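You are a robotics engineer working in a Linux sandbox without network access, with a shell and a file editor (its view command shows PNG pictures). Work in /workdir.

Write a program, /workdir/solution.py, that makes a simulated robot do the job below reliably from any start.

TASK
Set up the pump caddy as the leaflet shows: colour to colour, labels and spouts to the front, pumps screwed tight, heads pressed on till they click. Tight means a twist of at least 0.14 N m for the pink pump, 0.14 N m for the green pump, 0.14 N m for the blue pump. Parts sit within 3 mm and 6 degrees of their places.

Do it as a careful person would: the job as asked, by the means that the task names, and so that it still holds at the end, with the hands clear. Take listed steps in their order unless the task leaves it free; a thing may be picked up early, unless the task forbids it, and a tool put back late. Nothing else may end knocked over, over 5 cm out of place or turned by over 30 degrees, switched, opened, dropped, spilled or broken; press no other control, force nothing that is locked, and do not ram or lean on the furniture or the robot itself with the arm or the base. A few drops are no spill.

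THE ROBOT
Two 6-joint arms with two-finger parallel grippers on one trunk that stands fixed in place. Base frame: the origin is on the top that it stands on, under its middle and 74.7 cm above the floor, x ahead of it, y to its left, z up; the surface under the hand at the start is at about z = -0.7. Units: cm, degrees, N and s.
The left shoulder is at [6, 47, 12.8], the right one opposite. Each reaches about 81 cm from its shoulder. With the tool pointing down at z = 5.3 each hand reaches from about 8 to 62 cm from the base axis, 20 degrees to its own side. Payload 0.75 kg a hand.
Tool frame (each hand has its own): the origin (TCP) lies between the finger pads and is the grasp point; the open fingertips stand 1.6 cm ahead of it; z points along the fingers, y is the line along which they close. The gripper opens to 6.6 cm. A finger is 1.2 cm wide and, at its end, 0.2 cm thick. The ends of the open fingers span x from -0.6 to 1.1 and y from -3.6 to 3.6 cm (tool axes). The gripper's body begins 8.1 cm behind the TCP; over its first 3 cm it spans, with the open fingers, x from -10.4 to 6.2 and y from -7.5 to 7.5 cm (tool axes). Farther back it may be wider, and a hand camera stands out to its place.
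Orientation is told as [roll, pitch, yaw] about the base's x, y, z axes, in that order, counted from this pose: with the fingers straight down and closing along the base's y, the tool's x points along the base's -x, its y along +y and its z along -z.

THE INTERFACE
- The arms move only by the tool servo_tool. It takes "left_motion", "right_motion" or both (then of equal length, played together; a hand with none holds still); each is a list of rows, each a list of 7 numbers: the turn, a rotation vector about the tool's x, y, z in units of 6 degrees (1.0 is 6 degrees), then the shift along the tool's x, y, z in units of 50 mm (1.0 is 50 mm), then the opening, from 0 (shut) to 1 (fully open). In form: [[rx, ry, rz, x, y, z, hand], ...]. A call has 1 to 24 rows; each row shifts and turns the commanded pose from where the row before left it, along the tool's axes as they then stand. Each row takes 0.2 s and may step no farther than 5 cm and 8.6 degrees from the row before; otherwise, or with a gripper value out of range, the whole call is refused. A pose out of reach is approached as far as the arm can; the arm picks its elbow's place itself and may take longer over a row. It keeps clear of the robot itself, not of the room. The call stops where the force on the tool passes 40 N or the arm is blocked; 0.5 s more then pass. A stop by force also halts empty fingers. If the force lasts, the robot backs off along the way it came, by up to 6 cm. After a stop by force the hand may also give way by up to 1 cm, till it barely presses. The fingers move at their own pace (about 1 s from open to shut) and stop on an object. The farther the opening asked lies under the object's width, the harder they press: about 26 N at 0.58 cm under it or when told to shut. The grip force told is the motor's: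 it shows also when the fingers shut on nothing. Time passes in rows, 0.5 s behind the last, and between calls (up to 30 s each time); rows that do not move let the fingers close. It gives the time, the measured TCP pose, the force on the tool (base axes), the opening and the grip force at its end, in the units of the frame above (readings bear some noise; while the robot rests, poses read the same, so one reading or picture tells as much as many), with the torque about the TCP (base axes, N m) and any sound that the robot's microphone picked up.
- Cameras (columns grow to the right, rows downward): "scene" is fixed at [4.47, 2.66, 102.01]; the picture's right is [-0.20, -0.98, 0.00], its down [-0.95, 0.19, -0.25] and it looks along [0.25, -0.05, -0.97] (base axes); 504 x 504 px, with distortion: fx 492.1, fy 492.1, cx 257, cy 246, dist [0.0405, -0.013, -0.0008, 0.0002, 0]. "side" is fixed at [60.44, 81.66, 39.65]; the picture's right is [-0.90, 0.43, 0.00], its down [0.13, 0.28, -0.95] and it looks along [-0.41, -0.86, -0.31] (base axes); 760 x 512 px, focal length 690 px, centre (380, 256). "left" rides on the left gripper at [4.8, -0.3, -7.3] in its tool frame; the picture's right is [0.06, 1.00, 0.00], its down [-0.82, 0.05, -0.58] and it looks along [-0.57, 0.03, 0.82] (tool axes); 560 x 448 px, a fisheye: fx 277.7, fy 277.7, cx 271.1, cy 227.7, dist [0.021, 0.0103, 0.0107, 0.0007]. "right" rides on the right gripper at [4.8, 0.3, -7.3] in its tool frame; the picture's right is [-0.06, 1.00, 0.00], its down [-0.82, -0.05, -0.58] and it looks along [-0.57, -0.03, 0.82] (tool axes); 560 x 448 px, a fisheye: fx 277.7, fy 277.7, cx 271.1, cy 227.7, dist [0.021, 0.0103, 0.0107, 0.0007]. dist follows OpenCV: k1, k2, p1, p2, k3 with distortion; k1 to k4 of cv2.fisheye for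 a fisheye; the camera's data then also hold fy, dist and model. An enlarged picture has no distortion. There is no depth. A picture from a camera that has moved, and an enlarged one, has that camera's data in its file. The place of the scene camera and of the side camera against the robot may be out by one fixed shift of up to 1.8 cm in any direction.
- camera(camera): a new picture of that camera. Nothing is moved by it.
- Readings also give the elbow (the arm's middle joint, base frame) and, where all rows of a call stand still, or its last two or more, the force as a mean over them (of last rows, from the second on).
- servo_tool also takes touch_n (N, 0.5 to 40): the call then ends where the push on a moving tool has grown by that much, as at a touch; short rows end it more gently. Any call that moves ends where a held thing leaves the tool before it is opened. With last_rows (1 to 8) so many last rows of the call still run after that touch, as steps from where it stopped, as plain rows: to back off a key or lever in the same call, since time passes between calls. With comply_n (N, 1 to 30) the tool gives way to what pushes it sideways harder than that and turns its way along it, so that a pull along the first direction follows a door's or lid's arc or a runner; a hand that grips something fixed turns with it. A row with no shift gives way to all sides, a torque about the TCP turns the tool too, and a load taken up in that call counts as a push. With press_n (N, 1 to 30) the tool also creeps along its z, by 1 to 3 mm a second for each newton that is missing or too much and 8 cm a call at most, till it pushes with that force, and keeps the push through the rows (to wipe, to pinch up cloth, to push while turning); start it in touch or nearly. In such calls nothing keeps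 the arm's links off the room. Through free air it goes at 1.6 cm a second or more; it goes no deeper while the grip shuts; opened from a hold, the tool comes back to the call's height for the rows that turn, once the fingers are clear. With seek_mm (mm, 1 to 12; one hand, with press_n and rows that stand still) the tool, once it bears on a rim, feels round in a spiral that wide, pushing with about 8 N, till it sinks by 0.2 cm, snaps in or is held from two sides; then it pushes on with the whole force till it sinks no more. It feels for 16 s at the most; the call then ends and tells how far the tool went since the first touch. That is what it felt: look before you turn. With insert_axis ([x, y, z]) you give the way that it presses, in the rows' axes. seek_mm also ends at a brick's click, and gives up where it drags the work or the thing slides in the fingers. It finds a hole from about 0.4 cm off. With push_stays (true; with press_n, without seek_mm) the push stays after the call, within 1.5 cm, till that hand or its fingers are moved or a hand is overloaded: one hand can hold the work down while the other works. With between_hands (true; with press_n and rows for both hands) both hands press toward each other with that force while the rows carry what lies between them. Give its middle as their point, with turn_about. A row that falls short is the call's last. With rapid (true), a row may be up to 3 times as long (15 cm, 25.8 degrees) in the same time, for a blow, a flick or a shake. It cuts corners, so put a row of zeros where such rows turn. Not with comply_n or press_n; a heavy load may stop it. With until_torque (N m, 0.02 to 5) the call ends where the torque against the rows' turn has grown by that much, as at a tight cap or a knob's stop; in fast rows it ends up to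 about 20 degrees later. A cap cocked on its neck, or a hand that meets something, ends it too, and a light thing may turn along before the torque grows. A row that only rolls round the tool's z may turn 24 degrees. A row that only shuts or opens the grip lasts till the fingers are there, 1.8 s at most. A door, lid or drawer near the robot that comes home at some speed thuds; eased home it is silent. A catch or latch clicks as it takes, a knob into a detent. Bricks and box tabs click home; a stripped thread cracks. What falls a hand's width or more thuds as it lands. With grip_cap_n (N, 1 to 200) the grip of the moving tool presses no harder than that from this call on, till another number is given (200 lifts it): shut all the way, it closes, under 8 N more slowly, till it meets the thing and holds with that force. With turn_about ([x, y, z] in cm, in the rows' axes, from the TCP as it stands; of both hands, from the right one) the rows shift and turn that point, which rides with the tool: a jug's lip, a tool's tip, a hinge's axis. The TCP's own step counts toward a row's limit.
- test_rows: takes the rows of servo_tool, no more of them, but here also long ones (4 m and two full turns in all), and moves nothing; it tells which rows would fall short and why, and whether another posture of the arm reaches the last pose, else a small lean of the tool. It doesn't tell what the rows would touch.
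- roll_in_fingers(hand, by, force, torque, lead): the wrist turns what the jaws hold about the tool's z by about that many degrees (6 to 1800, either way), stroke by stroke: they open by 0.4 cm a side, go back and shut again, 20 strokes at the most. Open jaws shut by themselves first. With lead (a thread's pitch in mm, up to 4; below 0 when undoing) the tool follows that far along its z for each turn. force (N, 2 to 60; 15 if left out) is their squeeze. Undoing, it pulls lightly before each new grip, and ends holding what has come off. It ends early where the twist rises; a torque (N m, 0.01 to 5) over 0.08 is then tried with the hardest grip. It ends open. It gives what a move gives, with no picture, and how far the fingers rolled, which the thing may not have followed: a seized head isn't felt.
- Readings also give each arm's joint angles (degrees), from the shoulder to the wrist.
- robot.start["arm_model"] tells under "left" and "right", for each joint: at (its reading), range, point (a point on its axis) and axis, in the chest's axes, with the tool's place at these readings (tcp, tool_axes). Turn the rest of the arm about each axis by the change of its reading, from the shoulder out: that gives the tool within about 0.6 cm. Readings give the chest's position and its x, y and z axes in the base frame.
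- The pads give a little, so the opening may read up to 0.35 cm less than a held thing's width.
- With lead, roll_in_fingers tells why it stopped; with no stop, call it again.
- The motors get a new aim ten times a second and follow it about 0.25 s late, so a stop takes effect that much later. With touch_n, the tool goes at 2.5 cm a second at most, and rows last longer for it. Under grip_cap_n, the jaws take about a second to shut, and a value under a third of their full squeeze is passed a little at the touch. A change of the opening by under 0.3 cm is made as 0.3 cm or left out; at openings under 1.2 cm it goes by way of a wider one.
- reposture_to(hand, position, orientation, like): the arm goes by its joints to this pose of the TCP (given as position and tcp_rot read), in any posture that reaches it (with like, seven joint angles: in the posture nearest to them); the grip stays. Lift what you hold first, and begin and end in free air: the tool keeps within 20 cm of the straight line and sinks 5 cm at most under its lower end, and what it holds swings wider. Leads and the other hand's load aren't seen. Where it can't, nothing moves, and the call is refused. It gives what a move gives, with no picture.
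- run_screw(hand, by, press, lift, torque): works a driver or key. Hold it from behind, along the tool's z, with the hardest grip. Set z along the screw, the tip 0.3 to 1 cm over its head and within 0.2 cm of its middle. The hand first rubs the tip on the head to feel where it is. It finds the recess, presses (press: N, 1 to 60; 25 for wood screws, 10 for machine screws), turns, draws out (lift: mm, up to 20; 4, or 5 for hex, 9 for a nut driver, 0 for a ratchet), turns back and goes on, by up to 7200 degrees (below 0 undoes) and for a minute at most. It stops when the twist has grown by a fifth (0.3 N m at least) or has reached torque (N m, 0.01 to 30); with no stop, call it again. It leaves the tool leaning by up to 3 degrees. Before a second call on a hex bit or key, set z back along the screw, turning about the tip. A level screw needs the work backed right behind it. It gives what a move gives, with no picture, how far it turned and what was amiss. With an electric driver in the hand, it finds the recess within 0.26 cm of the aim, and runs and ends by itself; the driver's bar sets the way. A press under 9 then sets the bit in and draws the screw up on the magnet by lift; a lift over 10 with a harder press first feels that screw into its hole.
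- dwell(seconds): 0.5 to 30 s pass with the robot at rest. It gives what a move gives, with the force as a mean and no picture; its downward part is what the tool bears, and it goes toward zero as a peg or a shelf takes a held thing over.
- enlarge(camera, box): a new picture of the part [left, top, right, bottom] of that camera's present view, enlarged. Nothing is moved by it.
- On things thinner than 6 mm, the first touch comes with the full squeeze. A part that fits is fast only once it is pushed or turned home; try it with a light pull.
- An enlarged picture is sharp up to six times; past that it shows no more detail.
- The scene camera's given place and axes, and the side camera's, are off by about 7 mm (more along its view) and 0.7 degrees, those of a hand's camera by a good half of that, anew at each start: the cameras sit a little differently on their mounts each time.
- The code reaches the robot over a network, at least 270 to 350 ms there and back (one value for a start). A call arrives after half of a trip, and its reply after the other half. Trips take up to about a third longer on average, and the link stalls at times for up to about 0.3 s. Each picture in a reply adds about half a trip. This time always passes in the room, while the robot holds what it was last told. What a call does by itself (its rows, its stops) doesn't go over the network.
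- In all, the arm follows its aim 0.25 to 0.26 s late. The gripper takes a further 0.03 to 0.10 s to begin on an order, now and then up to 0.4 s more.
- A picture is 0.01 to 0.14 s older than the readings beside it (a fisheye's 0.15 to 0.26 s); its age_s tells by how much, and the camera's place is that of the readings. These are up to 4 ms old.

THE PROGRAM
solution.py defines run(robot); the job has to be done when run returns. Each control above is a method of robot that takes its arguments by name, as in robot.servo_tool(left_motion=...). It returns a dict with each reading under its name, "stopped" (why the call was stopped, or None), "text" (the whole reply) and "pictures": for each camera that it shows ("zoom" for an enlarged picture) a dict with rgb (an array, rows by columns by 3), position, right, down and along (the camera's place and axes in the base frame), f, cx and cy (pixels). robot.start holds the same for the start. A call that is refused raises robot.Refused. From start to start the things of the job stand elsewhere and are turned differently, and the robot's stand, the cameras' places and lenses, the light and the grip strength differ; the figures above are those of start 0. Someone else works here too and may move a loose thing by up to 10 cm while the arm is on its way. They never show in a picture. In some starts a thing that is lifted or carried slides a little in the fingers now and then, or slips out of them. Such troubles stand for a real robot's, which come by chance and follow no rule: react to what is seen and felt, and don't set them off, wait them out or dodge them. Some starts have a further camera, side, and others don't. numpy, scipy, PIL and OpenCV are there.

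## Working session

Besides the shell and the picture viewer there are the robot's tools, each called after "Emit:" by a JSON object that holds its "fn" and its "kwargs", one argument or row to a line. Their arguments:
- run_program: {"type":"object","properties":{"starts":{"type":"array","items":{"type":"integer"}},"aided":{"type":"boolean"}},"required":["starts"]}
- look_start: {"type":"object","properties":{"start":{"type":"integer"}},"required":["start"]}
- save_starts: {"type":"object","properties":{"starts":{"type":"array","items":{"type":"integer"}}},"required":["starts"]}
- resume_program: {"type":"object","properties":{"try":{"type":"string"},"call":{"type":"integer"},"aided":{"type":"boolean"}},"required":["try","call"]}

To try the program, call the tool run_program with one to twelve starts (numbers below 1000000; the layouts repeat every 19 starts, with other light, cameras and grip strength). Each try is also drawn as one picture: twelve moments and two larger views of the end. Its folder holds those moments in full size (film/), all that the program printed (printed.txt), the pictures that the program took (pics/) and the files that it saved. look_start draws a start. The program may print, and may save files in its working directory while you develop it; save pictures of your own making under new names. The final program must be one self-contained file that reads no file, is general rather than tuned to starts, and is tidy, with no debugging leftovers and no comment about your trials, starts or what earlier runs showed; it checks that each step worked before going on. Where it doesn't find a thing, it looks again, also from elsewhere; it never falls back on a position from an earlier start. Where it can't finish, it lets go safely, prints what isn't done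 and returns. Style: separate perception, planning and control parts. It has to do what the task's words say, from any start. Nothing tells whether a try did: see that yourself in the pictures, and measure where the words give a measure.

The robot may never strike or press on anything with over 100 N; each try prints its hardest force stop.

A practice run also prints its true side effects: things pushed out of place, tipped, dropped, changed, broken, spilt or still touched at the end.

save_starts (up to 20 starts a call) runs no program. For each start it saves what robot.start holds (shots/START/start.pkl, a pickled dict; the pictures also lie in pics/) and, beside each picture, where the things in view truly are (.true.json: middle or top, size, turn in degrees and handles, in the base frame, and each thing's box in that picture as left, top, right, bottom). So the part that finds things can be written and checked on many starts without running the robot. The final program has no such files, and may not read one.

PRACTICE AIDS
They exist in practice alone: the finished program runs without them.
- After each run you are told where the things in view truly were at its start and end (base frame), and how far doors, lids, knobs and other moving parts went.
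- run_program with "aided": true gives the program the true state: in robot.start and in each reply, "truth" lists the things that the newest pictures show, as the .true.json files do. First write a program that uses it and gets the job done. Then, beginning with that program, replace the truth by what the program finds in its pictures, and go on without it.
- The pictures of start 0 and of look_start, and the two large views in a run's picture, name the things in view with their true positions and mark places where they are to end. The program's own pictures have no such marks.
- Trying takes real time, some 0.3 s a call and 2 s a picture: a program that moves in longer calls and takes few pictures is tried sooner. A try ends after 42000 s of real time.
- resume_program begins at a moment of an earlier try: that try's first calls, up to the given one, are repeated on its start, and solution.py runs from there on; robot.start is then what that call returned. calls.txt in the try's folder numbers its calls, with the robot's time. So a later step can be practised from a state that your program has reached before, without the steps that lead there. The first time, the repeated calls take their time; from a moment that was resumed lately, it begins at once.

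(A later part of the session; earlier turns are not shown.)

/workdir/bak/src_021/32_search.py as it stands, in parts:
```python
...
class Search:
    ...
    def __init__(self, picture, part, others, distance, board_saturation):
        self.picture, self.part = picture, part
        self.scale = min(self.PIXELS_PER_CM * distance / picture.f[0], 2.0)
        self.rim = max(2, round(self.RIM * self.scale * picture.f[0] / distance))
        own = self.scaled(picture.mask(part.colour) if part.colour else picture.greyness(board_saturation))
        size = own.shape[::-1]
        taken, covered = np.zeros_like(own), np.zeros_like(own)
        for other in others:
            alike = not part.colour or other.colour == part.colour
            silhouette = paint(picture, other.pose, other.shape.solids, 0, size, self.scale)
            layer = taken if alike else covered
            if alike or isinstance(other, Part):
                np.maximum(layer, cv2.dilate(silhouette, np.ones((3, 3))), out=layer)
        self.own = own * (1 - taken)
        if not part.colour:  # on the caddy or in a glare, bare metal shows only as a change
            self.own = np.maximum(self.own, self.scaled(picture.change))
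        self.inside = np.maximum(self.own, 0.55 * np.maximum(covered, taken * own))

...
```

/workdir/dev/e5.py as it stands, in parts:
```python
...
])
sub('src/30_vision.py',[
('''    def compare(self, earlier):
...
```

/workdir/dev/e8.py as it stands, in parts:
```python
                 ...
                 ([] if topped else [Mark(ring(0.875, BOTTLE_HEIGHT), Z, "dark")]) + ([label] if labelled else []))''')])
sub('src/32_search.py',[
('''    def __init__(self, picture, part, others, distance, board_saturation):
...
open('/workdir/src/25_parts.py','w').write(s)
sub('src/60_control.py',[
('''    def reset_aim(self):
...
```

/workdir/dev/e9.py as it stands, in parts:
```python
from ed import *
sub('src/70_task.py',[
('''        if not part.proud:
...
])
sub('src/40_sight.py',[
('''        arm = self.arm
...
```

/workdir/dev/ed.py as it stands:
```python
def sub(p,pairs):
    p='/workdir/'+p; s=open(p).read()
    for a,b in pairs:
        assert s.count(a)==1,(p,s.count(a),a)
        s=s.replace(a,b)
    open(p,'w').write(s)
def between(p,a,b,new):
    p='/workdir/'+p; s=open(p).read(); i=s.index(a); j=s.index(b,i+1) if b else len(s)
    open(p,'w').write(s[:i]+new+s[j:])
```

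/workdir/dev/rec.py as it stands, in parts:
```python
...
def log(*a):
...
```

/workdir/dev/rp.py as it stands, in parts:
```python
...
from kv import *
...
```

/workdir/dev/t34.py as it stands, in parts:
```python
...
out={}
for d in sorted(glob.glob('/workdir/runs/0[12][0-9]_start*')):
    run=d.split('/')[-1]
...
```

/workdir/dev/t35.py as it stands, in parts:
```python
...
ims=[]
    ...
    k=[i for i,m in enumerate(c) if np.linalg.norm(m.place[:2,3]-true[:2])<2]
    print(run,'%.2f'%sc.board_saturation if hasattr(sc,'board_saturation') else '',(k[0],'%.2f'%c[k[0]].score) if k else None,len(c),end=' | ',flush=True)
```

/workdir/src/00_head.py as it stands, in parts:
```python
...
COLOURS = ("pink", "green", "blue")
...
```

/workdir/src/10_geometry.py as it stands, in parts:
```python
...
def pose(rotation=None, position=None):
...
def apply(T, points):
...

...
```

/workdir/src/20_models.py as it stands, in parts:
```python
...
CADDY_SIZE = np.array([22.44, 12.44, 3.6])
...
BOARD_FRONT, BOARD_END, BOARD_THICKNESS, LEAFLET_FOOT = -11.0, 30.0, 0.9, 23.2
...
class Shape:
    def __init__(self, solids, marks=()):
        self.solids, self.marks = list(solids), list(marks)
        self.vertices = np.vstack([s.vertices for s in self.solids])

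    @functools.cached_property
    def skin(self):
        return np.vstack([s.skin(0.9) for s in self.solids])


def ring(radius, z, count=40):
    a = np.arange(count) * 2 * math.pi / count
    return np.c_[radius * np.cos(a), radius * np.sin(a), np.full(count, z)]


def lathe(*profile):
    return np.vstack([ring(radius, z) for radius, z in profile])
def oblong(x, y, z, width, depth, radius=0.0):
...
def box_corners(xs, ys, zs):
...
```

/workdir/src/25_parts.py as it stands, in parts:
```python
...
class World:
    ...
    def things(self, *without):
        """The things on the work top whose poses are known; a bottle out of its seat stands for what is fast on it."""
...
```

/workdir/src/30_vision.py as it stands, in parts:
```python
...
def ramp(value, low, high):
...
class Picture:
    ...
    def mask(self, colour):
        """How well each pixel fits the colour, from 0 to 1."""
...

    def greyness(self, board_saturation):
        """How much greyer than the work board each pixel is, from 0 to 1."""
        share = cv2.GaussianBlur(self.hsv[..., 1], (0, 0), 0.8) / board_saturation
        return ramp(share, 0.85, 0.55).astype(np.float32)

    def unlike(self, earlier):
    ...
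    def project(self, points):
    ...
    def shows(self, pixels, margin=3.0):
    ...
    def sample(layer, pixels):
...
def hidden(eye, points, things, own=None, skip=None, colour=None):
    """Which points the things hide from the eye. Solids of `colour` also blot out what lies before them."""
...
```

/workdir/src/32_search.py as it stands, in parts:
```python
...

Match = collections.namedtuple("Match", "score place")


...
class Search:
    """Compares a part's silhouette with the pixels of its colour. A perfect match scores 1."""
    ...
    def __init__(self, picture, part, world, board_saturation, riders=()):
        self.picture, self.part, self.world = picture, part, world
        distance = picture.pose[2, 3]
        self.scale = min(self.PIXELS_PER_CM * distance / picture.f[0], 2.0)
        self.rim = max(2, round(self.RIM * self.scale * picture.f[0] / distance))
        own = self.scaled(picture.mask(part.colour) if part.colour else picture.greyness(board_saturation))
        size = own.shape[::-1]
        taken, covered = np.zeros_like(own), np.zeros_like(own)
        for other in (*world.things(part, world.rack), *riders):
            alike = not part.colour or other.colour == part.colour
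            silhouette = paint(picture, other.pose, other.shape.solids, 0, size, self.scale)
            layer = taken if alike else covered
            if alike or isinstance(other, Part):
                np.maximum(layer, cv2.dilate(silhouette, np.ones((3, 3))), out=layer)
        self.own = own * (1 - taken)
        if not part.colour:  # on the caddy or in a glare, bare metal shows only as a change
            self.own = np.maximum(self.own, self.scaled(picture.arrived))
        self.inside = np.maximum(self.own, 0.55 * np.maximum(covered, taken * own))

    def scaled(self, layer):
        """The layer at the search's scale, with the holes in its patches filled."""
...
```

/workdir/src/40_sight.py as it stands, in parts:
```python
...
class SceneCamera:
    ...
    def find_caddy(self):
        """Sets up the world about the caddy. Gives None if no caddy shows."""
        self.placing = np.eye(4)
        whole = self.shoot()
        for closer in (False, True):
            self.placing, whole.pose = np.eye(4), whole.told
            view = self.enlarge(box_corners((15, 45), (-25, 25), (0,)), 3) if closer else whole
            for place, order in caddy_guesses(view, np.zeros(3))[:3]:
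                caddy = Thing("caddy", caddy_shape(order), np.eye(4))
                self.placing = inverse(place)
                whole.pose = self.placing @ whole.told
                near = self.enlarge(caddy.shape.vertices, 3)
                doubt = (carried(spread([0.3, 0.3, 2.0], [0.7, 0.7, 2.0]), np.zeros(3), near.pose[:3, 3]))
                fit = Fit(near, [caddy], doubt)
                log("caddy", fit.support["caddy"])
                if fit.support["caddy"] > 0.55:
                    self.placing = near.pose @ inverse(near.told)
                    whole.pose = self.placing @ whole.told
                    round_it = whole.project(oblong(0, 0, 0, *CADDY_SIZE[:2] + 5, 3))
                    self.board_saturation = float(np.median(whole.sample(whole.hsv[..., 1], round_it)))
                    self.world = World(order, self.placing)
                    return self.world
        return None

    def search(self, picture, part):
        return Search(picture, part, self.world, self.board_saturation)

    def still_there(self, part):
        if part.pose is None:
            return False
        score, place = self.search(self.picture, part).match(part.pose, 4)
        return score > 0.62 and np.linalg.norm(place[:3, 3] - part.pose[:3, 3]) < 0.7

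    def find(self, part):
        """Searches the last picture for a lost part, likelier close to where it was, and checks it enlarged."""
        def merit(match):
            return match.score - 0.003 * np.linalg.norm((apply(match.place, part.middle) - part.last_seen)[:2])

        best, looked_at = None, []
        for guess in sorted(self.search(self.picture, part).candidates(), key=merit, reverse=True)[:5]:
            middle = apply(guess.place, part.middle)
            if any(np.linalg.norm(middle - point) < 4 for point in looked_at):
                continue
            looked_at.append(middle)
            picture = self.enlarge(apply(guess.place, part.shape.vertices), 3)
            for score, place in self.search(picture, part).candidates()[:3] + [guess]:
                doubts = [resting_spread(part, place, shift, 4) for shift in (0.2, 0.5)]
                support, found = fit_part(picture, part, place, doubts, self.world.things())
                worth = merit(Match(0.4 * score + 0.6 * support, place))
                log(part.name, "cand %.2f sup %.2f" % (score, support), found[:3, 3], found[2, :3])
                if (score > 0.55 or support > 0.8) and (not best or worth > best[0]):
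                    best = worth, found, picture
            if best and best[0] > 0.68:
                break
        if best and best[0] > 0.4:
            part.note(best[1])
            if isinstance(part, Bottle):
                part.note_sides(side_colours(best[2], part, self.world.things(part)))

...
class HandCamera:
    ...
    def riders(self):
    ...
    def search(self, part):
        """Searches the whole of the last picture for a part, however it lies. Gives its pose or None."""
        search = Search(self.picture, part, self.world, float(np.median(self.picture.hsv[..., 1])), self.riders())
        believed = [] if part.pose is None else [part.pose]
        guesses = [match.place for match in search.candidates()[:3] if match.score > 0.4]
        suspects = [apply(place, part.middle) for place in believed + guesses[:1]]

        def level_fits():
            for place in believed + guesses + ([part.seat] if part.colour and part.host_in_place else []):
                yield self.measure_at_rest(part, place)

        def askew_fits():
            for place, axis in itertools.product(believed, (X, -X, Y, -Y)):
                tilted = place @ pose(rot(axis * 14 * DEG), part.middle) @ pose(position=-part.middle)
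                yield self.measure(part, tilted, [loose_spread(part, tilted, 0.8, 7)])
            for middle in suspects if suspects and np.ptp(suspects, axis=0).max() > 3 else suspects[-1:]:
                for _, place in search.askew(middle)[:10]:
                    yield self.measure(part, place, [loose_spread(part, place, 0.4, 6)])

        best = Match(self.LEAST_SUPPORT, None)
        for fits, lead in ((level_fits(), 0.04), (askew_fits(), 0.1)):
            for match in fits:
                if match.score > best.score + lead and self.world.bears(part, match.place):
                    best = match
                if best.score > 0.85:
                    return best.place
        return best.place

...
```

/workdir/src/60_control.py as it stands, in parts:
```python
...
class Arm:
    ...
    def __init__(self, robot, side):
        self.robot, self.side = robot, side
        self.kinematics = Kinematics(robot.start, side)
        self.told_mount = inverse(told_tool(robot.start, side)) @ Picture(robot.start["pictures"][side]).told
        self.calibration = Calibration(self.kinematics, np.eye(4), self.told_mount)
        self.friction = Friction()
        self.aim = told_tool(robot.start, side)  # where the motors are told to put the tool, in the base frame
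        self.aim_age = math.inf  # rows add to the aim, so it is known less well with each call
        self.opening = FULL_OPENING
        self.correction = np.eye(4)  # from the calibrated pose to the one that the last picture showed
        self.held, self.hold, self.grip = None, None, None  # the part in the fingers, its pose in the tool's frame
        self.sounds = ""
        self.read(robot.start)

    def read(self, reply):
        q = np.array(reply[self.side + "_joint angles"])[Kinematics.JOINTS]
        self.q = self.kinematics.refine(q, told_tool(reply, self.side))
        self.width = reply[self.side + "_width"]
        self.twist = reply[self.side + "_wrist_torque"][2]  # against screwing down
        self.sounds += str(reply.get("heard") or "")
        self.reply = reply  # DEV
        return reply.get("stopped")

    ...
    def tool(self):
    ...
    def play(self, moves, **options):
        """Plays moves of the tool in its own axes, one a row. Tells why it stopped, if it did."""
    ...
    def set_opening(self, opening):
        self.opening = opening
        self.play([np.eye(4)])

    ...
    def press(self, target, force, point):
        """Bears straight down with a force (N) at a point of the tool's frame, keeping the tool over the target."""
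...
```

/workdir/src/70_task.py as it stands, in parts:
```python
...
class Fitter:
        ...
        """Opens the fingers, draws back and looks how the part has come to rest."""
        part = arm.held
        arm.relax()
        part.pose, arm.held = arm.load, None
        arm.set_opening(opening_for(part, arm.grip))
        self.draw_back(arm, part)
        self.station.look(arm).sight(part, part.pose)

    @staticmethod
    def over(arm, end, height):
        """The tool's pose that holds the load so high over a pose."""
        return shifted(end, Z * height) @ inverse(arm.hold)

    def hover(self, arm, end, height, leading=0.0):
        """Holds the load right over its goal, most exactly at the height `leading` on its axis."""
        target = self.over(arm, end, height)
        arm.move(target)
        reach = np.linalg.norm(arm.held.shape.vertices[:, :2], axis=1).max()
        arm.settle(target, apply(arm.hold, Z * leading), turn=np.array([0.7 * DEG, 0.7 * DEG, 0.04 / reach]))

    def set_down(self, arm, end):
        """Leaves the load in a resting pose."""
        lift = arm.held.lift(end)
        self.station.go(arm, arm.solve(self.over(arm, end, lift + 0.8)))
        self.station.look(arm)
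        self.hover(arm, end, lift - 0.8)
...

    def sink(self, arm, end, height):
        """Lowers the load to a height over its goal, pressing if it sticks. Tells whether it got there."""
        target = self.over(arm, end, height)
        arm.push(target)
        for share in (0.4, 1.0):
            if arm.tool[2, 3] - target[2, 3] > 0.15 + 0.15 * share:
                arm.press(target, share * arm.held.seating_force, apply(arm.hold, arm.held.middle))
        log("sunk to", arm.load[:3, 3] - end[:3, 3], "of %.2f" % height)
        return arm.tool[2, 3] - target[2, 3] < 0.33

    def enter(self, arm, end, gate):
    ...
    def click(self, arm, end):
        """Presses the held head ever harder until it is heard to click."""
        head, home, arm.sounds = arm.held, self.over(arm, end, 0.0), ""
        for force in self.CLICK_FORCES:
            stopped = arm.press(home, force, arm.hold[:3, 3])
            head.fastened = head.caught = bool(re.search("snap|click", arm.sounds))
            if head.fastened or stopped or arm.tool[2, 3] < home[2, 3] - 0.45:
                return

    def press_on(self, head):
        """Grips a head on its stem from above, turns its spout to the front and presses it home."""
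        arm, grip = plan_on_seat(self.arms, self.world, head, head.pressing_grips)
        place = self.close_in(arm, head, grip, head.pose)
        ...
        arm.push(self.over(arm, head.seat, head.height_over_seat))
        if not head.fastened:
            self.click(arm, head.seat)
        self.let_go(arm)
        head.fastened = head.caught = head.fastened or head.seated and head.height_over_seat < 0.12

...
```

View /workdir/v/a.png

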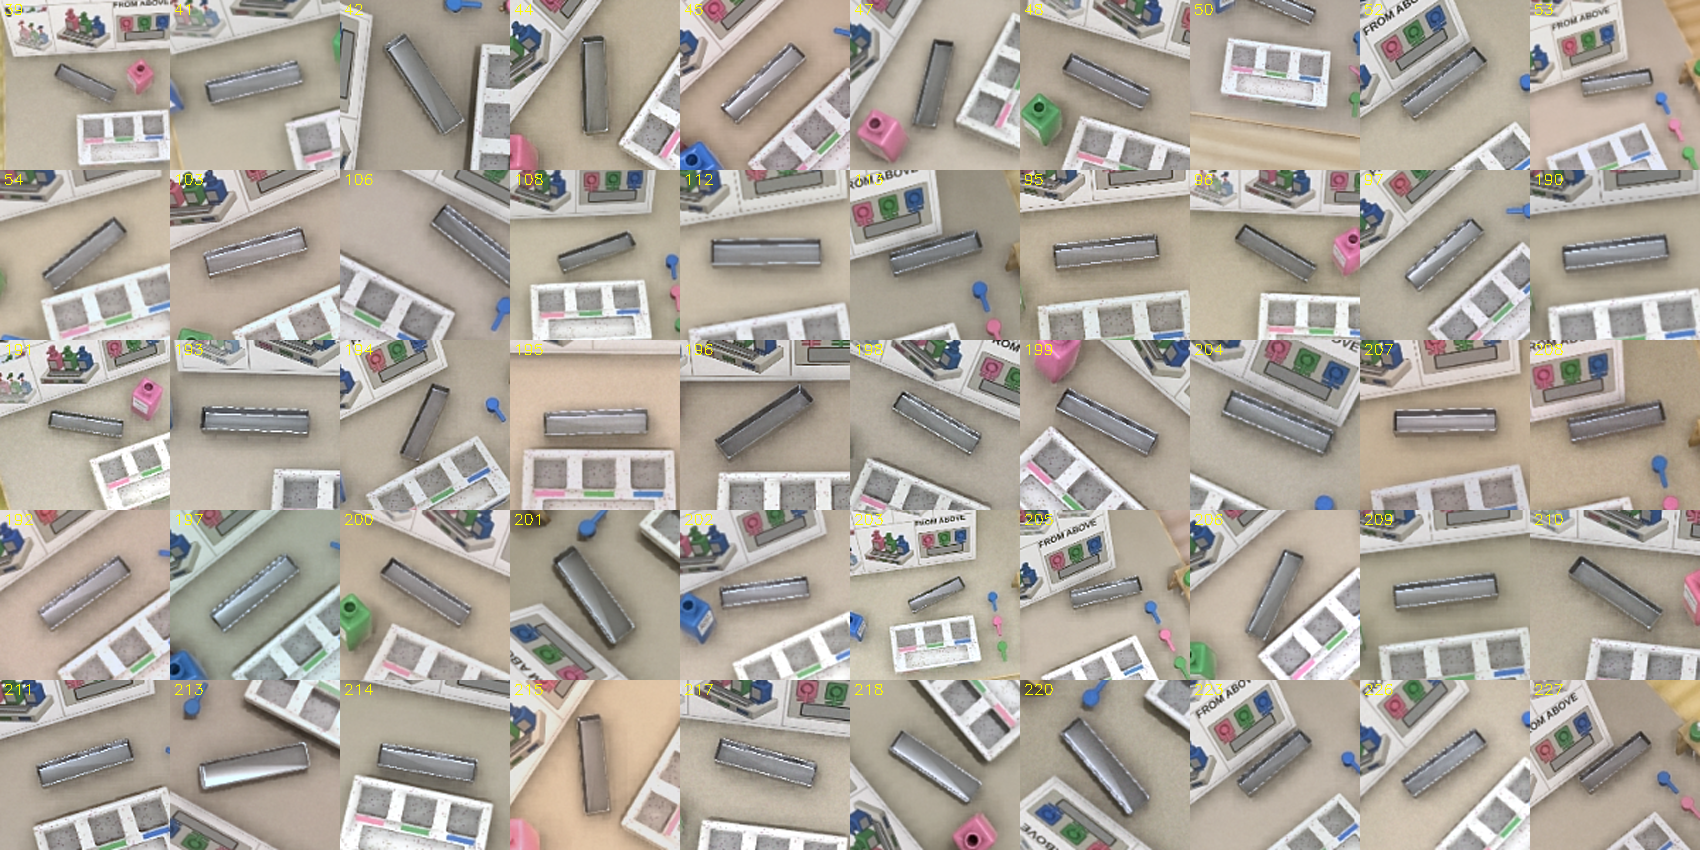

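```bash
cd /workdir/dev && grep -n "saturation" ../src/*.py | grep -v "30_vision" ; cat > e10.py <<'EOF'
from ed import *
sub('src/30_vision.py',[
('''    def greyness(self, board_saturation):
        """How much greyer than the work board each pixel is, from 0 to 1."""
        share = cv2.GaussianBlur(self.hsv[..., 1], (0, 0), 0.8) / board_saturation
        return ramp(share, 0.85, 0.55).astype(np.float32)
''','''    @functools.cached_property
    def warmth(self):
        """How much more red than blue each pixel has."""
        red, _, blue = cv2.split(cv2.GaussianBlur(self.rgb, (0, 0), 1.0) + 0.01)
        return np.log(red / blue)

    def greyness(self, board_warmth):
        """How much greyer than the beige work board each pixel is, from 0 to 1."""
        coloured = np.max([self.mask(colour) for colour in COLOURS], axis=0)
        return (ramp(board_warmth - self.warmth, 0.025, 0.07) * (1 - coloured)).astype(np.float32)
''')])
import re
for f in ('32_search','40_sight'):
    p='/workdir/src/%s.py'%f; s=open(p).read().replace('board_saturation','board_warmth').replace('whole.hsv[..., 1]','whole.warmth').replace('self.picture.hsv[..., 1]','self.picture.warmth'); open(p,'w').write(s)
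EOF
cp -r ../src ../bak/src_024; python3 e10.py; sed -i 's/board_saturation/board_warmth/g' t35.py; timeout 550 python3 t35.py | sed 's/_start/ /g'
```

```text
../src/32_search.py:61:    def __init__(self, picture, part, world, board_saturation, riders=()):
../src/32_search.py:66:        own = self.scaled(picture.mask(part.colour) if part.colour else picture.greyness(board_saturation))
../src/40_sight.py:64:        self.board_saturation = None
../src/40_sight.py:104:                    self.board_saturation = float(np.median(whole.sample(whole.hsv[..., 1], round_it)))
../src/40_sight.py:110:        return Search(picture, part, self.world, self.board_saturation)
017 39 0.14 (0, '0.78') 3 | 017 41 0.14 (0, '0.92') 5 | 017 42 0.14 (0, '0.91') 5 | 017 43 no
017 44 0.19 (1, '0.78') 6 | 017 45 0.22 (0, '0.89') 6 | 017 47 0.13 (2, '0.74') 4 | 017 48 0.16 (0, '0.87') 3 | 017 50 0.12 None 3 | 017 52 0.14 (0, '0.82') 4 | 017 53 0.16 (0, '0.75') 4 | 017 54 0.18 (0, '0.85') 3 | 021 103 0.17 (0, '0.86') 5 | 021 106 0.11 None 5 | 021 108 0.15 (1, '0.68') 4 | 021 112 0.16 (0, '0.90') 4 | 021 113 0.13 (0, '0.86') 5 | 021 95 0.19 (0, '0.84') 3 | 021 96 0.18 (0, '0.82') 4 | 021 97 0.13 (0, '0.88') 6 | 022 190 0.16 (0, '0.91') 2 | 022 191 0.12 (0, '0.78') 3 | 022 193 0.12 (0, '0.83') 6 | 022 194 0.14 (1, '0.60') 4 | 022 195 0.22 (0, '0.90') 3 | 022 196 0.16 (0, '0.80') 3 | 022 198 0.11 (0, '0.88') 3 | 022 199 0.14 (0, '0.87') 3 | 022 204 0.11 (0, '0.88') 5 | 022 207 0.25 (0, '0.87') 7 | 022 208 0.23 (0, '0.88') 10 | 023 192 0.17 (0, '0.84') 6 | 023 193 0.12 (0, '0.83') 6 | 023 197 0.05 (0, '0.90') 11 | 023 200 0.19 (0, '0.87') 4 | 023 201 0.15 (0, '0.89') 7 | 023 202 0.14 (0, '0.87') 5 | 023 203 0.13 (0, '0.76') 3 | 023 205 0.13 (0, '0.84') 4 | 023 206 0.15 (0, '0.87') 5 | 023 207 0.25 (0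, '0.87') 7 | 023 209 0.16 (0, '0.86') 2 | 023 210 0.15 (0, '0.82') 4 | 024 192 0.17 (0, '0.84') 6 | 024 201 0.15 (0, '0.89') 7 | 024 211 0.14 (0, '0.90') 5 | 024 213 0.15 (0, '0.91') 9 | 024 214 0.13 (0, '0.92') 1 | 024 215 0.30 (0, '0.80') 9 | 024 217 0.14 (0, '0.91') 4 | 024 218 0.14 (0, '0.93') 3 | 024 220 0.13 (0, '0.93') 8 | 024 223 0.13 (0, '0.84') 6 | 024 226 0.15 (0, '0.89') 3 | 024 227 0.16 (1, '0.74') 4 | 
```

```bash
cd /workdir/dev && cat > e11.py <<'EOF'
from ed import *
sub('src/32_search.py',[
('''Match = collections.namedtuple("Match", "score place")
''','''def board_warmth(picture, things):
    """The warmth of the work board where the things leave it bare; if it does not show, that of the whole picture."""
    points = box_corners(np.arange(-28, 29, 2), np.arange(BOARD_FRONT + 2, LEAFLET_FOOT, 2), (0,))
    pixels = picture.project(points[~hidden(picture.pose[:3, 3], points, things)])
    pixels = pixels[picture.shows(pixels)]
    return np.median(picture.sample(picture.warmth, pixels) if len(pixels) > 20 else picture.warmth)


Match = collections.namedtuple("Match", "score place")
'''),
('part, world, board_warmth, riders=()','part, world, riders=()'),
('''        own = self.scaled(picture.mask(part.colour) if part.colour else picture.greyness(board_warmth))
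''','''        others = [*world.things(part, world.rack), *riders]
        own = self.scaled(picture.mask(part.colour) if part.colour else picture.greyness(board_warmth(picture, others)))
'''),
('for other in (*world.things(part, world.rack), *riders):','for other in others:')])
sub('src/40_sight.py',[
('        self.board_warmth = None\n',''),
('''                    round_it = whole.project(oblong(0, 0, 0, *CADDY_SIZE[:2] + 5, 3))
                    self.board_warmth = float(np.median(whole.sample(whole.warmth, round_it)))
''',''),
('''    def search(self, picture, part):
        return Search(picture, part, self.world, self.board_warmth)

''',''),
('self.search(self.picture, part).match','Search(self.picture, part, self.world).match'),
('self.search(self.picture, part).candidates','Search(self.picture, part, self.world).candidates'),
('self.search(picture, part).candidates','Search(picture, part, self.world).candidates'),
('self.world, float(np.median(self.picture.warmth)), self.riders())','self.world, self.riders())')])
sub('src/60_control.py',[
('        self.sounds = ""\n','        self.clicked = False  # whether a click has been heard since the fingers last moved\n'),
('        self.sounds += str(reply.get("heard") or "")\n','        self.clicked |= bool(re.search("snap|click", str(reply.get("heard"))))\n'),
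('''        self.opening = opening
        self.play([np.eye(4)])''','''        self.opening, self.clicked = opening, False
        self.play([np.eye(4)])''')])
sub('src/70_task.py',[
('''        head, home, arm.sounds = arm.held, self.over(arm, end, 0.0), ""
        for force in self.CLICK_FORCES:
            stopped = arm.press(home, force, arm.hold[:3, 3])
            head.fastened = head.caught = bool(re.search("snap|click", arm.sounds))
            if head.fastened or stopped or arm.tool[2, 3] < home[2, 3] - 0.45:
                return
''','''        home = self.over(arm, end, 0.0)
        for force in self.CLICK_FORCES:
            if arm.held.fastened or arm.tool[2, 3] < home[2, 3] - 0.45 or self.bear_down(arm, home, force, arm.hold[:3, 3]):
                return
'''),
('''        if not head.fastened:
            self.click(arm, head.seat)
''','''        self.click(arm, head.seat)
'''),
('''    def sink(self, arm, end, height):
''','''    @staticmethod
    def bear_down(arm, target, force, point):
        """Presses the load down and listens for a head's click. Tells why the arm stopped, if it did."""
        stopped = arm.press(target, force, point)
        if arm.clicked and isinstance(arm.held, Head):
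            arm.held.fastened = arm.held.caught = True
        return stopped

    def sink(self, arm, end, height):
'''),
('arm.press(target, share * arm.held.seating_force, apply(arm.hold, arm.held.middle))','self.bear_down(arm, target, share * arm.held.seating_force, apply(arm.hold, arm.held.middle))'),
('        return arm.tool[2, 3] - target[2, 3] < 0.33\n','        return arm.held.caught or arm.tool[2, 3] - target[2, 3] < 0.33\n'),
])
EOF
python3 e11.py; grep -n "def box_corners" -A3 ../src/*.py; grep -n "oblong" ../src/*.py | head -4; timeout 550 python3 t35.py | sed 's/_start/ /g; s/0[12][0-9] //g'; cat t28.py
```

```text
../src/20_models.py:170:def box_corners(xs, ys, zs):
../src/20_models.py-171-    return np.array(list(itertools.product(xs, ys, zs)), float)
../src/20_models.py-172-
../src/20_models.py-173-
../src/20_models.py:102:def oblong(x, y, z, width, depth, radius=0.0):
../src/20_models.py:117:            layers.append(oblong(x, y, z + way * radius * (1 - math.sin(a)), width - 2 * inset, depth - 2 * inset,
../src/20_models.py:122:def upright_oblong(x, y, z, width, height):
../src/20_models.py:129:    marks = [Mark(oblong(0, SLOT_Y, top, *SLOT_SIZE, 0.44), Z, "dark")]
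# any-orientation search on recorded hand pictures
from rp import *
import types
run,name=sys.argv[1:3]; calls=[int(c) for c in sys.argv[3].split(',')]; L,K=load(run); ims=[]; VERBOSE[0]=len(sys.argv)>4
for c in calls:
    e=[e for e in K if e['call']==c][-1]; W=World(COLOURS,np.eye(4)); P={n:T for n,T,_ in e['things']}
    for p in W.parts: p.pose=P.get(p.name)
    part=[p for p in W.parts if p.name==name][0]
    arm=types.SimpleNamespace(held=None,width=width_at(L,c),tool=P['fingers'])
    eye=HandCamera(None,arm,W); eye.picture=pic(L,e); eye.doubt=spread(0.1,0.2); t0=time.time()
    f=eye.search(part); print(c,None if f is None else (apply(f,part.middle),f[2,:3],'%.2f'%eye.measure_at_rest(part,f).score),'%.1fs'%(time.time()-t0))
    ims.append(draw(eye.picture,None,[part.at(f)] if f is not None else []))
sheet(ims,'/workdir/v/a.png',3,400,[str(c) for c in calls])Traceback (most recent call last):
  File "/workdir/dev/t35.py", line 12, in <module>
    se=sc.search(sc.picture,w.trough); c=se.candidates()
       ^^^^^^^^^
AttributeError: 'SceneCamera' object has no attribute 'search'
```

```bash
cd /workdir/dev && sed -i 's/sc.search(sc.picture,w.trough)/Search(sc.picture,w.trough,w)/' t35.py && timeout 550 python3 t35.py | sed 's/_start/ /g; s/0[12][0-9] //g'; echo; grep -H "examine trough (" ../runs/02[234]*/log.txt | cut -c9-110; timeout 200 python3 t28.py 024_start215 trough 91,93
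```

```text
39  (0, '0.80') 3 | 41  (0, '0.92') 5 | 42  (0, '0.92') 5 | 43 no
44  (0, '0.80') 6 | 45  (0, '0.92') 6 | 47  (0, '0.76') 4 | 48  (0, '0.88') 3 | 50  None 3 | 52  (0, '0.82') 4 | 53  (0, '0.77') 5 | 54  (0, '0.87') 4 | 103  (0, '0.86') 5 | 106  None 5 | 108  (0, '0.71') 4 | 112  (0, '0.90') 5 | 113  (0, '0.86') 5 | 95  (0, '0.84') 3 | 96  (0, '0.83') 4 | 97  (0, '0.89') 6 | 190  (0, '0.92') 3 | 191  (0, '0.80') 3 | 193  (0, '0.84') 6 | 194  (1, '0.63') 4 | 195  (0, '0.91') 3 | 196  (0, '0.81') 3 | 198  (0, '0.88') 3 | 199  (0, '0.88') 3 | 204  (0, '0.88') 5 | 207  (0, '0.87') 7 | 208  (0, '0.88') 9 | 192  (0, '0.86') 6 | 193  (0, '0.84') 6 | 197  (0, '0.90') 6 | 200  (0, '0.88') 4 | 201  (0, '0.89') 9 | 202  (0, '0.88') 5 | 203  (0, '0.77') 4 | 205  (0, '0.84') 4 | 206  (0, '0.88') 5 | 207  (0, '0.87') 7 | 209  (0, '0.87') 2 | 210  (0, '0.83') 4 | 192  (0, '0.86') 6 | 201  (0, '0.89') 9 | 211  (0, '0.90') 5 | 213  (0, '0.92') 10 | 214  (0, '0.92') 1 | 215  (0, '0.82') 9 | 217  (0, '0.91') 4 | 218  (0, '0.93') 3 | 220  (0, '0.93') 8 | 223  (0, '0.85') 6 | 226  (0, '0.89') 3 | 227  (0, '0.75') 4 | 
022_start191/log.txt:[72 146] examine trough (array([-8.42, 14.29,  1.75]), array([-0.14,  0.08,  0.99
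022_start191/log.txt:[74 152] examine trough (array([-9.42, 14.65, -0.03]), array([-0.00, -0.00,  1.00
022_start191/log.txt:[76 159] examine trough (array([-9.46, 14.65,  0.12]), array([ 0.04, -0.64,  0.77
022_start191/log.txt:[80 168] examine trough (array([-10.05,  15.40,   0.68]), array([ 0.06, -0.92,  0
022_start191/log.txt:[89 191] examine trough (array([-8.22, 14.33,  1.94]), array([-0.15,  0.08,  0.99
022_start191/log.txt:[91 198] examine trough (array([-9.42, 14.66, -0.03]), array([-0.00, -0.00,  1.00
022_start191/log.txt:[93 205] examine trough (array([-9.62, 14.36, -0.38]), array([ 0.05, -0.64,  0.77
022_start191/log.txt:[97 216] examine trough (array([-8.28, 14.37,  1.85]), array([-0.14,  0.07,  0.99
022_start191/log.txt:[99 223] examine trough (array([-9.41, 14.66, -0.02]), array([-0.00, -0.00,  1.00
022_start191/log.txt:[101 230] examine trough (array([-9.50, 14.57,  0.01]), array([ 0.03, -0.64,  0.7
022_start191/log.txt:[105 242] examine trough (array([-8.27, 14.35,  1.90]), array([-0.15,  0.08,  0.9
022_start191/log.txt:[107 248] examine trough (array([-9.42, 14.66,  0.01]), array([-0.00, -0.00,  1.0
022_start191/log.txt:[109 256] examine trough (array([-9.43, 14.66,  0.19]), array([ 0.03, -0.63,  0.7
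022_start191/log.txt:[113 265] examine trough (array([-9.49, 14.94,  0.15]), array([-0.09, -0.99,  0.1
022_start191/log.txt:[122 288] examine trough (array([-9.46, 14.92,  0.15]), array([-0.08, -0.99,  0.1
022_start191/log.txt:[133 318] examine trough (array([-8.28, 14.33,  1.93]), array([-0.15,  0.08,  0.9
022_start191/log.txt:[135 324] examine trough (array([-9.41, 14.66, -0.00]), array([-0.00, -0.00,  1.0
022_start191/log.txt:[137 331] examine trough (array([-9.49, 14.61,  0.09]), array([ 0.04, -0.64,  0.7
022_start191/log.txt:[141 340] examine trough (array([-8.25, 14.32,  1.96]), array([-0.15,  0.09,  0.9
022_start191/log.txt:[143 347] examine trough (array([-9.43, 14.66,  0.03]), array([-0.00, -0.00,  1.0
022_start191/log.txt:[145 354] examine trough (array([-9.43, 14.66,  0.22]), array([ 0.02, -0.64,  0.7
022_start191/log.txt:[149 365] examine trough (array([-9.08, 14.80,  0.54]), array([-0.04, -0.99,  0.1
022_start191/log.txt:[151 372] examine trough (array([-9.42, 14.64,  0.03]), array([-0.00, -0.00,  1.0
022_start191/log.txt:[153 379] examine trough (array([-9.48, 14.59,  0.11]), array([ 0.02, -0.60,  0.8
022_start191/log.txt:[157 387] examine trough (array([-9.73, 14.61, -0.47]), array([ 0.04,  0.03,  1.0
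022_start191/log.txt:[159 393] examine trough (array([-9.42, 14.64,  0.03]), array([-0.00, -0.00,  1.0
022_start193/log.txt:[1853 3230] examine trough (array([-4.42, 25.41,  0.03]), array([-0.00, -0.00,  1
022_start193/log.txt:[1879 3262] examine trough (array([-4.43, 25.41,  0.03]), array([-0.00, -0.00,  1
022_start193/log.txt:[1907 3298] examine trough (array([-4.45, 25.41,  0.03]), array([-0.00, -0.00,  1
022_start193/log.txt:[1933 3328] examine trough (array([-4.43, 25.40,  0.04]), array([-0.00, -0.00,  1
022_start207/log.txt:[70 148] examine trough (array([-5.30, 11.17,  0.34]), array([ 0.05,  0.58,  0.81
022_start207/log.txt:[72 151] examine trough (array([-5.34, 11.21, -0.09]), array([-0.00,  0.00,  1.00
022_start207/log.txt:[74 156] examine trough (array([-5.40, 11.28,  0.30]), array([ 0.07, -0.58,  0.81
022_start207/log.txt:[78 168] examine trough (array([-5.35, 10.72,  0.93]), array([-0.02, -0.61,  0.79
022_start207/log.txt:[89 191] examine trough (array([-5.26, 11.18,  0.30]), array([ 0.02,  0.56,  0.83
022_start207/log.txt:[91 195] examine trough (array([-5.34, 11.21, -0.05]), array([-0.00,  0.00,  1.00
022_start207/log.txt:[93 199] examine trough (array([-5.47, 11.17,  0.41]), array([-0.00,  0.58,  0.81
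022_start207/log.txt:[97 208] examine trough (array([-5.33, 11.52, -0.13]), array([ 0.05, -0.60,  0.80
022_start207/log.txt:[105 225] examine trough (array([-5.30, 11.52, -0.13]), array([ 0.04, -0.59,  0.8
022_start207/log.txt:[113 241] examine trough (array([-5.38, 11.53, -0.13]), array([ 0.03, -0.60,  0.8
022_start207/log.txt:[123 261] examine trough (array([-5.43, 11.53, -0.12]), array([ 0.02, -0.60,  0.8
022_start207/log.txt:[131 277] examine trough (array([-5.49, 11.55, -0.12]), array([ 0.00, -0.61,  0.8
022_start207/log.txt:[141 297] examine trough (array([-5.37, 11.53, -0.13]), array([-0.00, -0.60,  0.8
022_start207/log.txt:[149 314] examine trough (array([-5.34, 11.53, -0.13]), array([-0.01, -0.60,  0.8
023_start197/log.txt:[72 145] examine trough (array([-0.04, 14.53, -0.14]), array([-0.00, -0.00,  1.00
023_start207/log.txt:[75 156] examine trough (array([ 7.99, 18.00, -0.10]), array([-0.00, -0.01,  1.00
024_start192/log.txt:[76 150] examine trough (array([ 0.16, 14.81, -0.01]), array([-0.00, -0.00,  1.00
024_start192/log.txt:[97 185] examine trough (array([-0.81, 18.76,  0.00]), array([ 0.00, -0.00,  1.00
024_start215/log.txt:[91 185] examine trough (array([-4.80, 15.36, -0.02]), array([-0.00, -0.00,  1.00
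024_start215/log.txt:[93 191] examine trough (array([-4.78, 15.35, -0.11]), array([-0.00, -0.00,  1.00
91 (array([-4.80, 15.36,  0.98]), array([-0.00, -0.00,  1.00]), '0.85') 2.8s
93 (array([-4.77, 15.35,  0.87]), array([-0.00,  0.00,  1.00]), '0.69') 2.6s
```

```bash
cd /workdir && cat runs/02[34]_*/log.txt | awk '$3=="fix"{n=$8; s=$6; b=(n<40)?"<40":(n<60)?"40-60":(n<100)?"60-100":">100"; k=int(s*10); c[b" "k]++} END{for(x in c) print x,c[x]}' | sort | tr '\n' ';'; echo; awk '$3=="fix" && $8>=60 && $6<0.5' runs/02[34]_*/log.txt | head; echo; awk '$3=="fix" && $8>=40' runs/022_start193/log.txt | tail -n 150 | awk '{printf "%s/%s ",$6,$8}' | cut -c1-600; sed -n 125,290p src/30_vision.py
```

```text
40-60 10 6;40-60 4 16;40-60 5 115;40-60 6 138;40-60 7 135;40-60 8 94;40-60 9 86;60-100 10 7;60-100 5 16;60-100 6 87;60-100 7 203;60-100 8 214;60-100 9 141;<40 0 141;<40 1 2;<40 10 79;<40 2 4;<40 3 12;<40 4 72;<40 5 118;<40 6 172;<40 7 182;<40 8 206;<40 9 178;>100 10 3;>100 5 2;>100 6 25;>100 7 83;>100 8 315;>100 9 272;

0.93/248 0.95/280 0.88/263 0.93/278 0.84/242 0.90/327 0.90/247 0.94/288 0.93/313 0.92/272 0.82/243 0.92/337 0.87/146 0.86/159 0.93/255 0.94/234 0.89/196 0.73/47 0.64/41 0.67/69 0.76/87 0.94/142 0.88/80 0.87/66 0.99/48 0.98/51 0.96/54 0.89/64 0.86/55 0.45/61 0.95/74 0.89/50 0.84/45 0.49/44 0.56/59 0.82/141 0.86/58 0.85/54 0.82/40 0.62/54 0.57/42 0.56/41 0.51/42 0.52/48 0.50/44 0.49/41 0.52/44 0.47/40 0.47/42 0.49/44 0.47/42 0.77/54 0.75/53 0.75/55 0.55/56 0.65/76 0.93/90 0.85/118 0.82/60 0.75/72 0.79/91 0.80/94 0.46/41 0.51/44 0.52/44 0.49/43 0.96/94 0.96/108 0.95/107 0.92/96 0.87/93 1.00/93 1.
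            if near.any():
                enter, leave = solid.crossing(local_eye, local_rays[near], -0.03 if thing is own else 0.12)
                end = np.inf if colour in COLOURS and solid.edge == colour else 1 - 0.3 / lengths[near]
                result[near] = (enter < leave) & (leave > 0) & (enter < end)
    return result


def expected_edges(picture, thing, things, spacing):
    """Points on the thing's visible edges, about `spacing` pixels apart.

    Gives the points in the thing's frame, the edges' outward normals in the picture, their looks and weights.
    """
    eye = picture.pose[:3, 3]
    local_eye = apply(inverse(thing.pose), eye)
    lines = [(s.outline(local_eye), s, s) for s in thing.shape.solids if s.edge]
    lines += [(m.points, m, None) for m in thing.shape.marks if unit(local_eye - m.middle) @ m.normal > 0.15]
    found = []
    for line, source, solid in lines:
        line = np.vstack([line, line[:1]])
        corners = picture.project(apply(thing.pose, line))
        run = np.r_[0, np.cumsum(np.minimum(np.linalg.norm(np.diff(corners, axis=0), axis=1), 600) + 1e-6)]
        stops = np.linspace(0, run[-1], int(np.clip(run[-1] / spacing, 12, 160)), endpoint=False) + spacing / 3
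        points, before, after = (np.stack([np.interp((stops + d) % run[-1], run, line[:, k]) for k in range(3)], -1)
                                 for d in (0, -1.0, 1.0))
        world = apply(thing.pose, points)
        pixels = picture.project(world)
        along = unit(picture.project(apply(thing.pose, after)) - picture.project(apply(thing.pose, before)))
        normals = along[:, ::-1] * [1, -1]
        inward = picture.project(apply(thing.pose, points + 0.02 * (source.middle - points))) - pixels
        normals *= -source.way * np.sign((normals * inward).sum(1))[:, None]
        keep = picture.shows(pixels, 5)
        if keep.any():
            keep[keep] = ~hidden(eye, world[keep], things, thing, solid, source.edge if solid else None)
        if keep.any():
            found.append((points[keep], normals[keep], source.edge, source.weight))
    return found


def find_edges(picture, pixels, normals, look, reach):
    """Searches across each expected edge. Gives how far off the edge lies (pixels) and how sure that is."""
    steps = np.arange(-math.ceil(reach) - 3.5, math.ceil(reach) + 3.51, 0.5)
    grid = pixels[:, None] + steps[None, :, None] * normals[:, None]
    side = normals[:, None, ::-1] * [1, -1]
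    rgb = sum(picture.sample(picture.rgb, grid + k * side) for k in (-1, 0, 1)) / 3

    def at(profile, offset):
        return profile[:, 6 + offset:profile.shape[1] - 6 + offset]

    def flanks(profile):
        return sum(at(profile, -k) for k in (3, 4, 5, 6)) / 4, sum(at(profile, k) for k in (3, 4, 5, 6)) / 4

    slope = np.linalg.norm(at(rgb, 2) + at(rgb, 1) - at(rgb, -1) - at(rgb, -2), axis=-1) / 2
    inner, outer = flanks(rgb.mean(-1))
    plain = ramp(slope / (inner + outer + 0.1), 0.03, 0.12)
    if picture.fisheye:
        plain *= ramp(outer, 0.15, 0.25)
    if look in COLOURS:
        fits = ramp(np.subtract(*flanks(picture.sample(picture.mask(look), grid))), 0.3, 0.8) * ramp(slope, 0.01, 0.05)
    elif look == "any":
        fits = plain
    else:
        fits = ramp((inner - outer) / (inner + outer + 0.1) * (1 if look == "light" else -1), 0.015, 0.08)
        if picture.fisheye and look == "light":
            fits *= ramp(inner, 0.2, 0.3)
    if reach < 3 and look != "dark":
        fits = np.maximum(fits, 0.5 * plain)  # gloss and shade can spoil an edge's look
    peak = (slope[:, 1:-1] >= slope[:, :-2]) & (slope[:, 1:-1] > slope[:, 2:])
    places = steps[7:-7]
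    merit = peak * (fits * np.sqrt(slope))[:, 1:-1] * np.exp(-0.7 * (places / reach) ** 2)
    rows, best = np.arange(len(pixels)), merit.argmax(1)
    left, middle, right = (slope[rows, best + k] for k in range(3))
    offsets = places[best] + 0.25 * (left - right) / np.minimum(left - 2 * middle + right, -1e-9)
    sure = np.where(merit[rows, best] > 0, fits[rows, best + 1], 0.0)
    return np.where(sure > 0, offsets, 0.0), sure


class Fit:
    """Adjusts the camera's pose and the poses of the uncertain things until their edges lie on the picture's.

    `camera_spread` is the covariance of the camera's pose, None if that is fixed; `riders` move with the
    camera and only hide things.
    Afterwards `poses`, `spreads`, `support` (the share of a thing's visible edge points that were met), `count`
    (how many were) and `met` (which) hold the outcome by the things' names, the camera's spread under "camera".
    """

    EDGE_NOISE = 1.0  # pixels; generous, since neighbouring samples err alike
    LEAST_REACH = 2.2

    def __init__(self, picture, things, camera_spread=None, riders=(), spacing=5.0):
        self.picture, self.spacing = picture, spacing
        self.riders = [t.at(seen=False) for t in riders]
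        self.things = [t.at(t.pose, t.spread, t.seen) for t in things] + self.riders
        self.free = [("camera", picture, camera_spread)] if camera_spread is not None else []
        self.free += [(t.name, t, t.spread) for t in self.things if t.spread is not None]
        self.priors = [owner.pose for _, owner, _ in self.free]
        self.slots = {name: slice(6 * k, 6 * k + 6) for k, (name, _, _) in enumerate(self.free)}
        self.weight = self.prior_weight = np.linalg.inv(block_diag(*[covariance for _, _, covariance in self.free]))
        self.match(self.LEAST_REACH)
        widest = np.clip(2.5 * self.blur(), 4.0, 60.0)
        for reach in np.geomspace(widest, self.LEAST_REACH, 2 + int(math.log(widest / self.LEAST_REACH, 1.7))):
            self.match(reach)
            for share in (0.6, 0.35, 0.25):
                self.adjust(max(share * reach, 0.6))
        self.report()

    def match(self, reach):
        self.matches = []
        for thing in self.things:
            edges = expected_edges(self.picture, thing, self.things, self.spacing) if thing.seen else []
            for points, normals, look, weight in edges:
                pixels = self.picture.project(apply(thing.pose, points))
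                offsets, sure = find_edges(self.picture, pixels, normals, look, reach)
                self.matches.append((thing, points, normals, (pixels * normals).sum(1) + offsets, sure, weight))

    def misses(self, thing, points, normals, targets):
        return targets - (self.picture.project(apply(thing.pose, points)) * normals).sum(1)

    def rates(self, thing, points, normals):
        """How far each edge point moves across its edge for each unknown."""
        world = apply(thing.pose, points)
        across = (self.picture.project(world[None] + np.vstack([np.zeros(3), 1e-3 * np.eye(3)])[:, None]) * normals).sum(-1)
        gradient = (across[1:] - across[0]).T / 1e-3
        J = np.zeros((len(points), len(self.weight)))
        if "camera" in self.slots:
            J[:, self.slots["camera"]] = -np.c_[gradient, np.cross(world - self.picture.pose[:3, 3], gradient)]
        if thing.name in self.slots:
            J[:, self.slots[thing.name]] = np.c_[gradient, np.cross(world - thing.pose[:3, 3], gradient)]
        return J

    def blur(self):
        """How many pixels the edges may lie from where they are expected."""
        if not self.matches:
            return 0.0
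        J = np.vstack([self.rates(*match[:3]) for match in self.matches])
        return math.sqrt((J @ np.linalg.inv(self.prior_weight) * J).sum(1).mean())

    def adjust(self, tolerance):
        weight = self.prior_weight.copy()
        pull = weight @ np.concatenate([twist_between(owner.pose, prior)
                                        for (_, owner, _), prior in zip(self.free, self.priors)])
        for thing, points, normals, targets, sure, trust in self.matches:
            J, miss = self.rates(thing, points, normals), self.misses(thing, points, normals, targets)
            w = sure * trust / (1 + (miss / tolerance) ** 2) ** 2 / max(self.EDGE_NOISE, tolerance) ** 2
            weight += J.T @ (J * w[:, None])
            pull += J.T @ (miss * w)
        step, camera = np.linalg.solve(weight, pull), self.picture.pose
        for name, owner, _ in self.free:
            owner.pose = nudged(owner.pose, step[self.slots[name]])
        for rider in self.riders:
            rider.pose = self.picture.pose @ inverse(camera) @ rider.pose
        self.weight = weight

    def report(self):
        covariance = np.linalg.inv(self.weight)
        self.spreads = {name: covariance[s, s] for name, s in self.slots.items()}
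        self.poses = {t.name: t.pose for t in self.things}
        self.count, expected = (dict.fromkeys(self.poses, 0.0) for _ in range(2))
        self.met = dict.fromkeys(self.poses, np.zeros((0, 3)))
        for thing, points, normals, targets, sure, trust in self.matches:
            good = (abs(self.misses(thing, points, normals, targets)) < 1.3) & (sure > 0.25)
            self.met[thing.name] = np.vstack([self.met[thing.name], points[good]])
            self.count[thing.name] += trust * good.sum()
            expected[thing.name] += trust * len(good)
        self.support = {name: count / max(expected[name], 1.0) for name, count in self.count.items()}
```

```bash
cd /workdir && grep -A16 -m1 "LEG blue bottle" runs/024_start218/log.txt | cut -c1-150; sed -n '/^WORK_TOP/,/^class Thing/p;/^NEXT_STATION/,/^$/p' src/20_models.py | head -30
```

```text
[80 151] LEG blue bottle left lean -60 at [ 0.00  0.00  5.80] cost 5.08 False [  4.00  16.00   0.00]
[84 166] fix left sup 0.00 n 0 [ 0.00  0.00  0.00  0.00  0.00  0.00]
[84 166] measure blue bottle sup 0.99 n 125 [-0.07 -0.45 -0.13 -0.89  1.73 -0.01] at [-32.61  -6.37   2.32]
[86 168] fix left sup 0.00 n 0 [ 0.00  0.00  0.00  0.00  0.00  0.00]
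[86 168] measure blue bottle sup 0.92 n 151 [-0.02 -0.01  0.02 -0.79  0.83 -0.07] at [-32.63  -6.39   2.35]
[87 172] push left [-0.04  0.03  0.03  0.05 -0.02 -0.02] F [1.5, 0.6, 3.6] w 6.6
[88 173] push left [-0.05  0.03  0.02  0.17  0.01 -0.16] F [0.6, 0.3, 4.1] w 6.6
[88 173] settled 0 [-0.05  0.03  0.02  0.17  0.01 -0.16]
[89 175] gripped blue bottle 4.67 31.1
[90 175] measure blue bottle sup 0.65 n 112 [ 0.16 -0.02 -0.21  0.32  0.40  0.83] at [-32.51  -6.43   2.11]
[90 175] measure blue bottle sup 0.66 n 114 [ 0.07 -0.06  0.07  0.18 -2.32  0.36] at [-32.59  -6.47   2.39]
[90 175] fix left sup 0.00 n 0 [ 0.00  0.00  0.00  0.00  0.00  0.00]
[94 188] measure blue bottle sup 0.69 n 117 [ 0.04 -0.00  0.00  0.63 -0.15 -0.15] at [  4.03  15.82   2.56]
[94 188] measure blue bottle sup 0.79 n 132 [-0.06 -0.09  0.08  0.08  1.54 -3.36] at [  3.93  15.74   2.63]
[94 188] fix left sup 0.97 n 78 [ 0.05  0.01  0.12 -0.14 -0.12 -0.07]
[97 193] settled 2 [ 0.03  0.05  0.07 -0.04 -0.05  0.27]
[98 195] push left [ 0.12  0.09  0.30  0.31 -0.19 -0.03] F [-1.9, 2.1, -0.2] w 4.67
WORK_TOP = box_shape(((-90, 90), (-60, 60), (-9, -BOARD_THICKNESS)), ((-90, BOARD_END), (BOARD_FRONT, 43), (-9, 0)))
NEXT_STATION = box_shape(((-85, -37), (14.5, 45), (0, 8.5)), ((-85, -54), (8, 45), (0, 12)),  # its two devices
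NEXT_STATION = box_shape(((-85, -37), (14.5, 45), (0, 8.5)), ((-85, -54), (8, 45), (0, 12)),  # its two devices
                         ((-85, -34), (26, 45), (0, 27)), ((-85, -37), (BOARD_FRONT, 15), (0, 1.5)))  # leaflet, tubes
                         ((-85, -34), (26, 45), (0, 27)), ((-85, -37), (BOARD_FRONT, 15), (0, 1.5)))  # leaflet, tubes
ROBOT_STANDS = box_shape(((-6.5, 6.5), (-6.5, 6.5), (-2, 6)), ((-4, 4), (-4, 4), (0, 90)),
ROBOT_STANDS = box_shape(((-6.5, 6.5), (-6.5, 6.5), (-2, 6)), ((-4, 4), (-4, 4), (0, 90)),
                         *[box for y in (-47, 47) for box in (((-20, 20), (y - 13, y + 13), (-2, 2)),
                         *[box for y in (-47, 47) for box in (((-20, 20), (y - 13, y + 13), (-2, 2)),
                                                              ((-12, 13), (y - 7, y + 7), (0, 16)))])
                                                              ((-12, 13), (y - 7, y + 7), (0, 16)))])


# The hand's body in the tool's frame: the fingers' rail, the two cameras and the wrist.
HAND_BODY = box_shape(((-3, 3), (-7.5, 7.5), (-11.1, -7.5)), ((-10.4, -3), (-2.6, 2.6), (-15, -8.6)),
                      ((3, 6.2), (-1.5, 1.5), (-10, -7.0)), ((-3, 3), (-3.5, 3.5), (-22, -11.1)))

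# One finger in the tool's frame, with its pad at y = 0: a wedge on a wider knuckle.
FINGER_WEDGE = np.vstack([box_corners((-0.154, 0.752), (0.012, 0.256), (FINGERTIP,)),
                          box_corners((-1.689, 1.666), (0.411, 2.271), (-3.0,))])
FINGER_KNUCKLE = np.vstack([box_corners((-1.75, 1.65), (0.42, 2.3), (-3.0,)),
                            box_corners((-2.5, 2.4), (0.6, 3.6), (-4.8, -7.5))])


@functools.lru_cache(maxsize=None)
def fingers_shape(opening):
    """Both fingers in the tool's frame."""
    return Shape([Solid((piece + [0, opening / 2, 0]) * [1, way, 1], edge)
                  for piece, edge in ((FINGER_WEDGE, "dark"), (FINGER_KNUCKLE, None)) for way in (1, -1)])
```

```bash
cd /workdir/dev && python3 kv.py 024_start218 3 480 0 84,86,90
```

```text
(no output)
```

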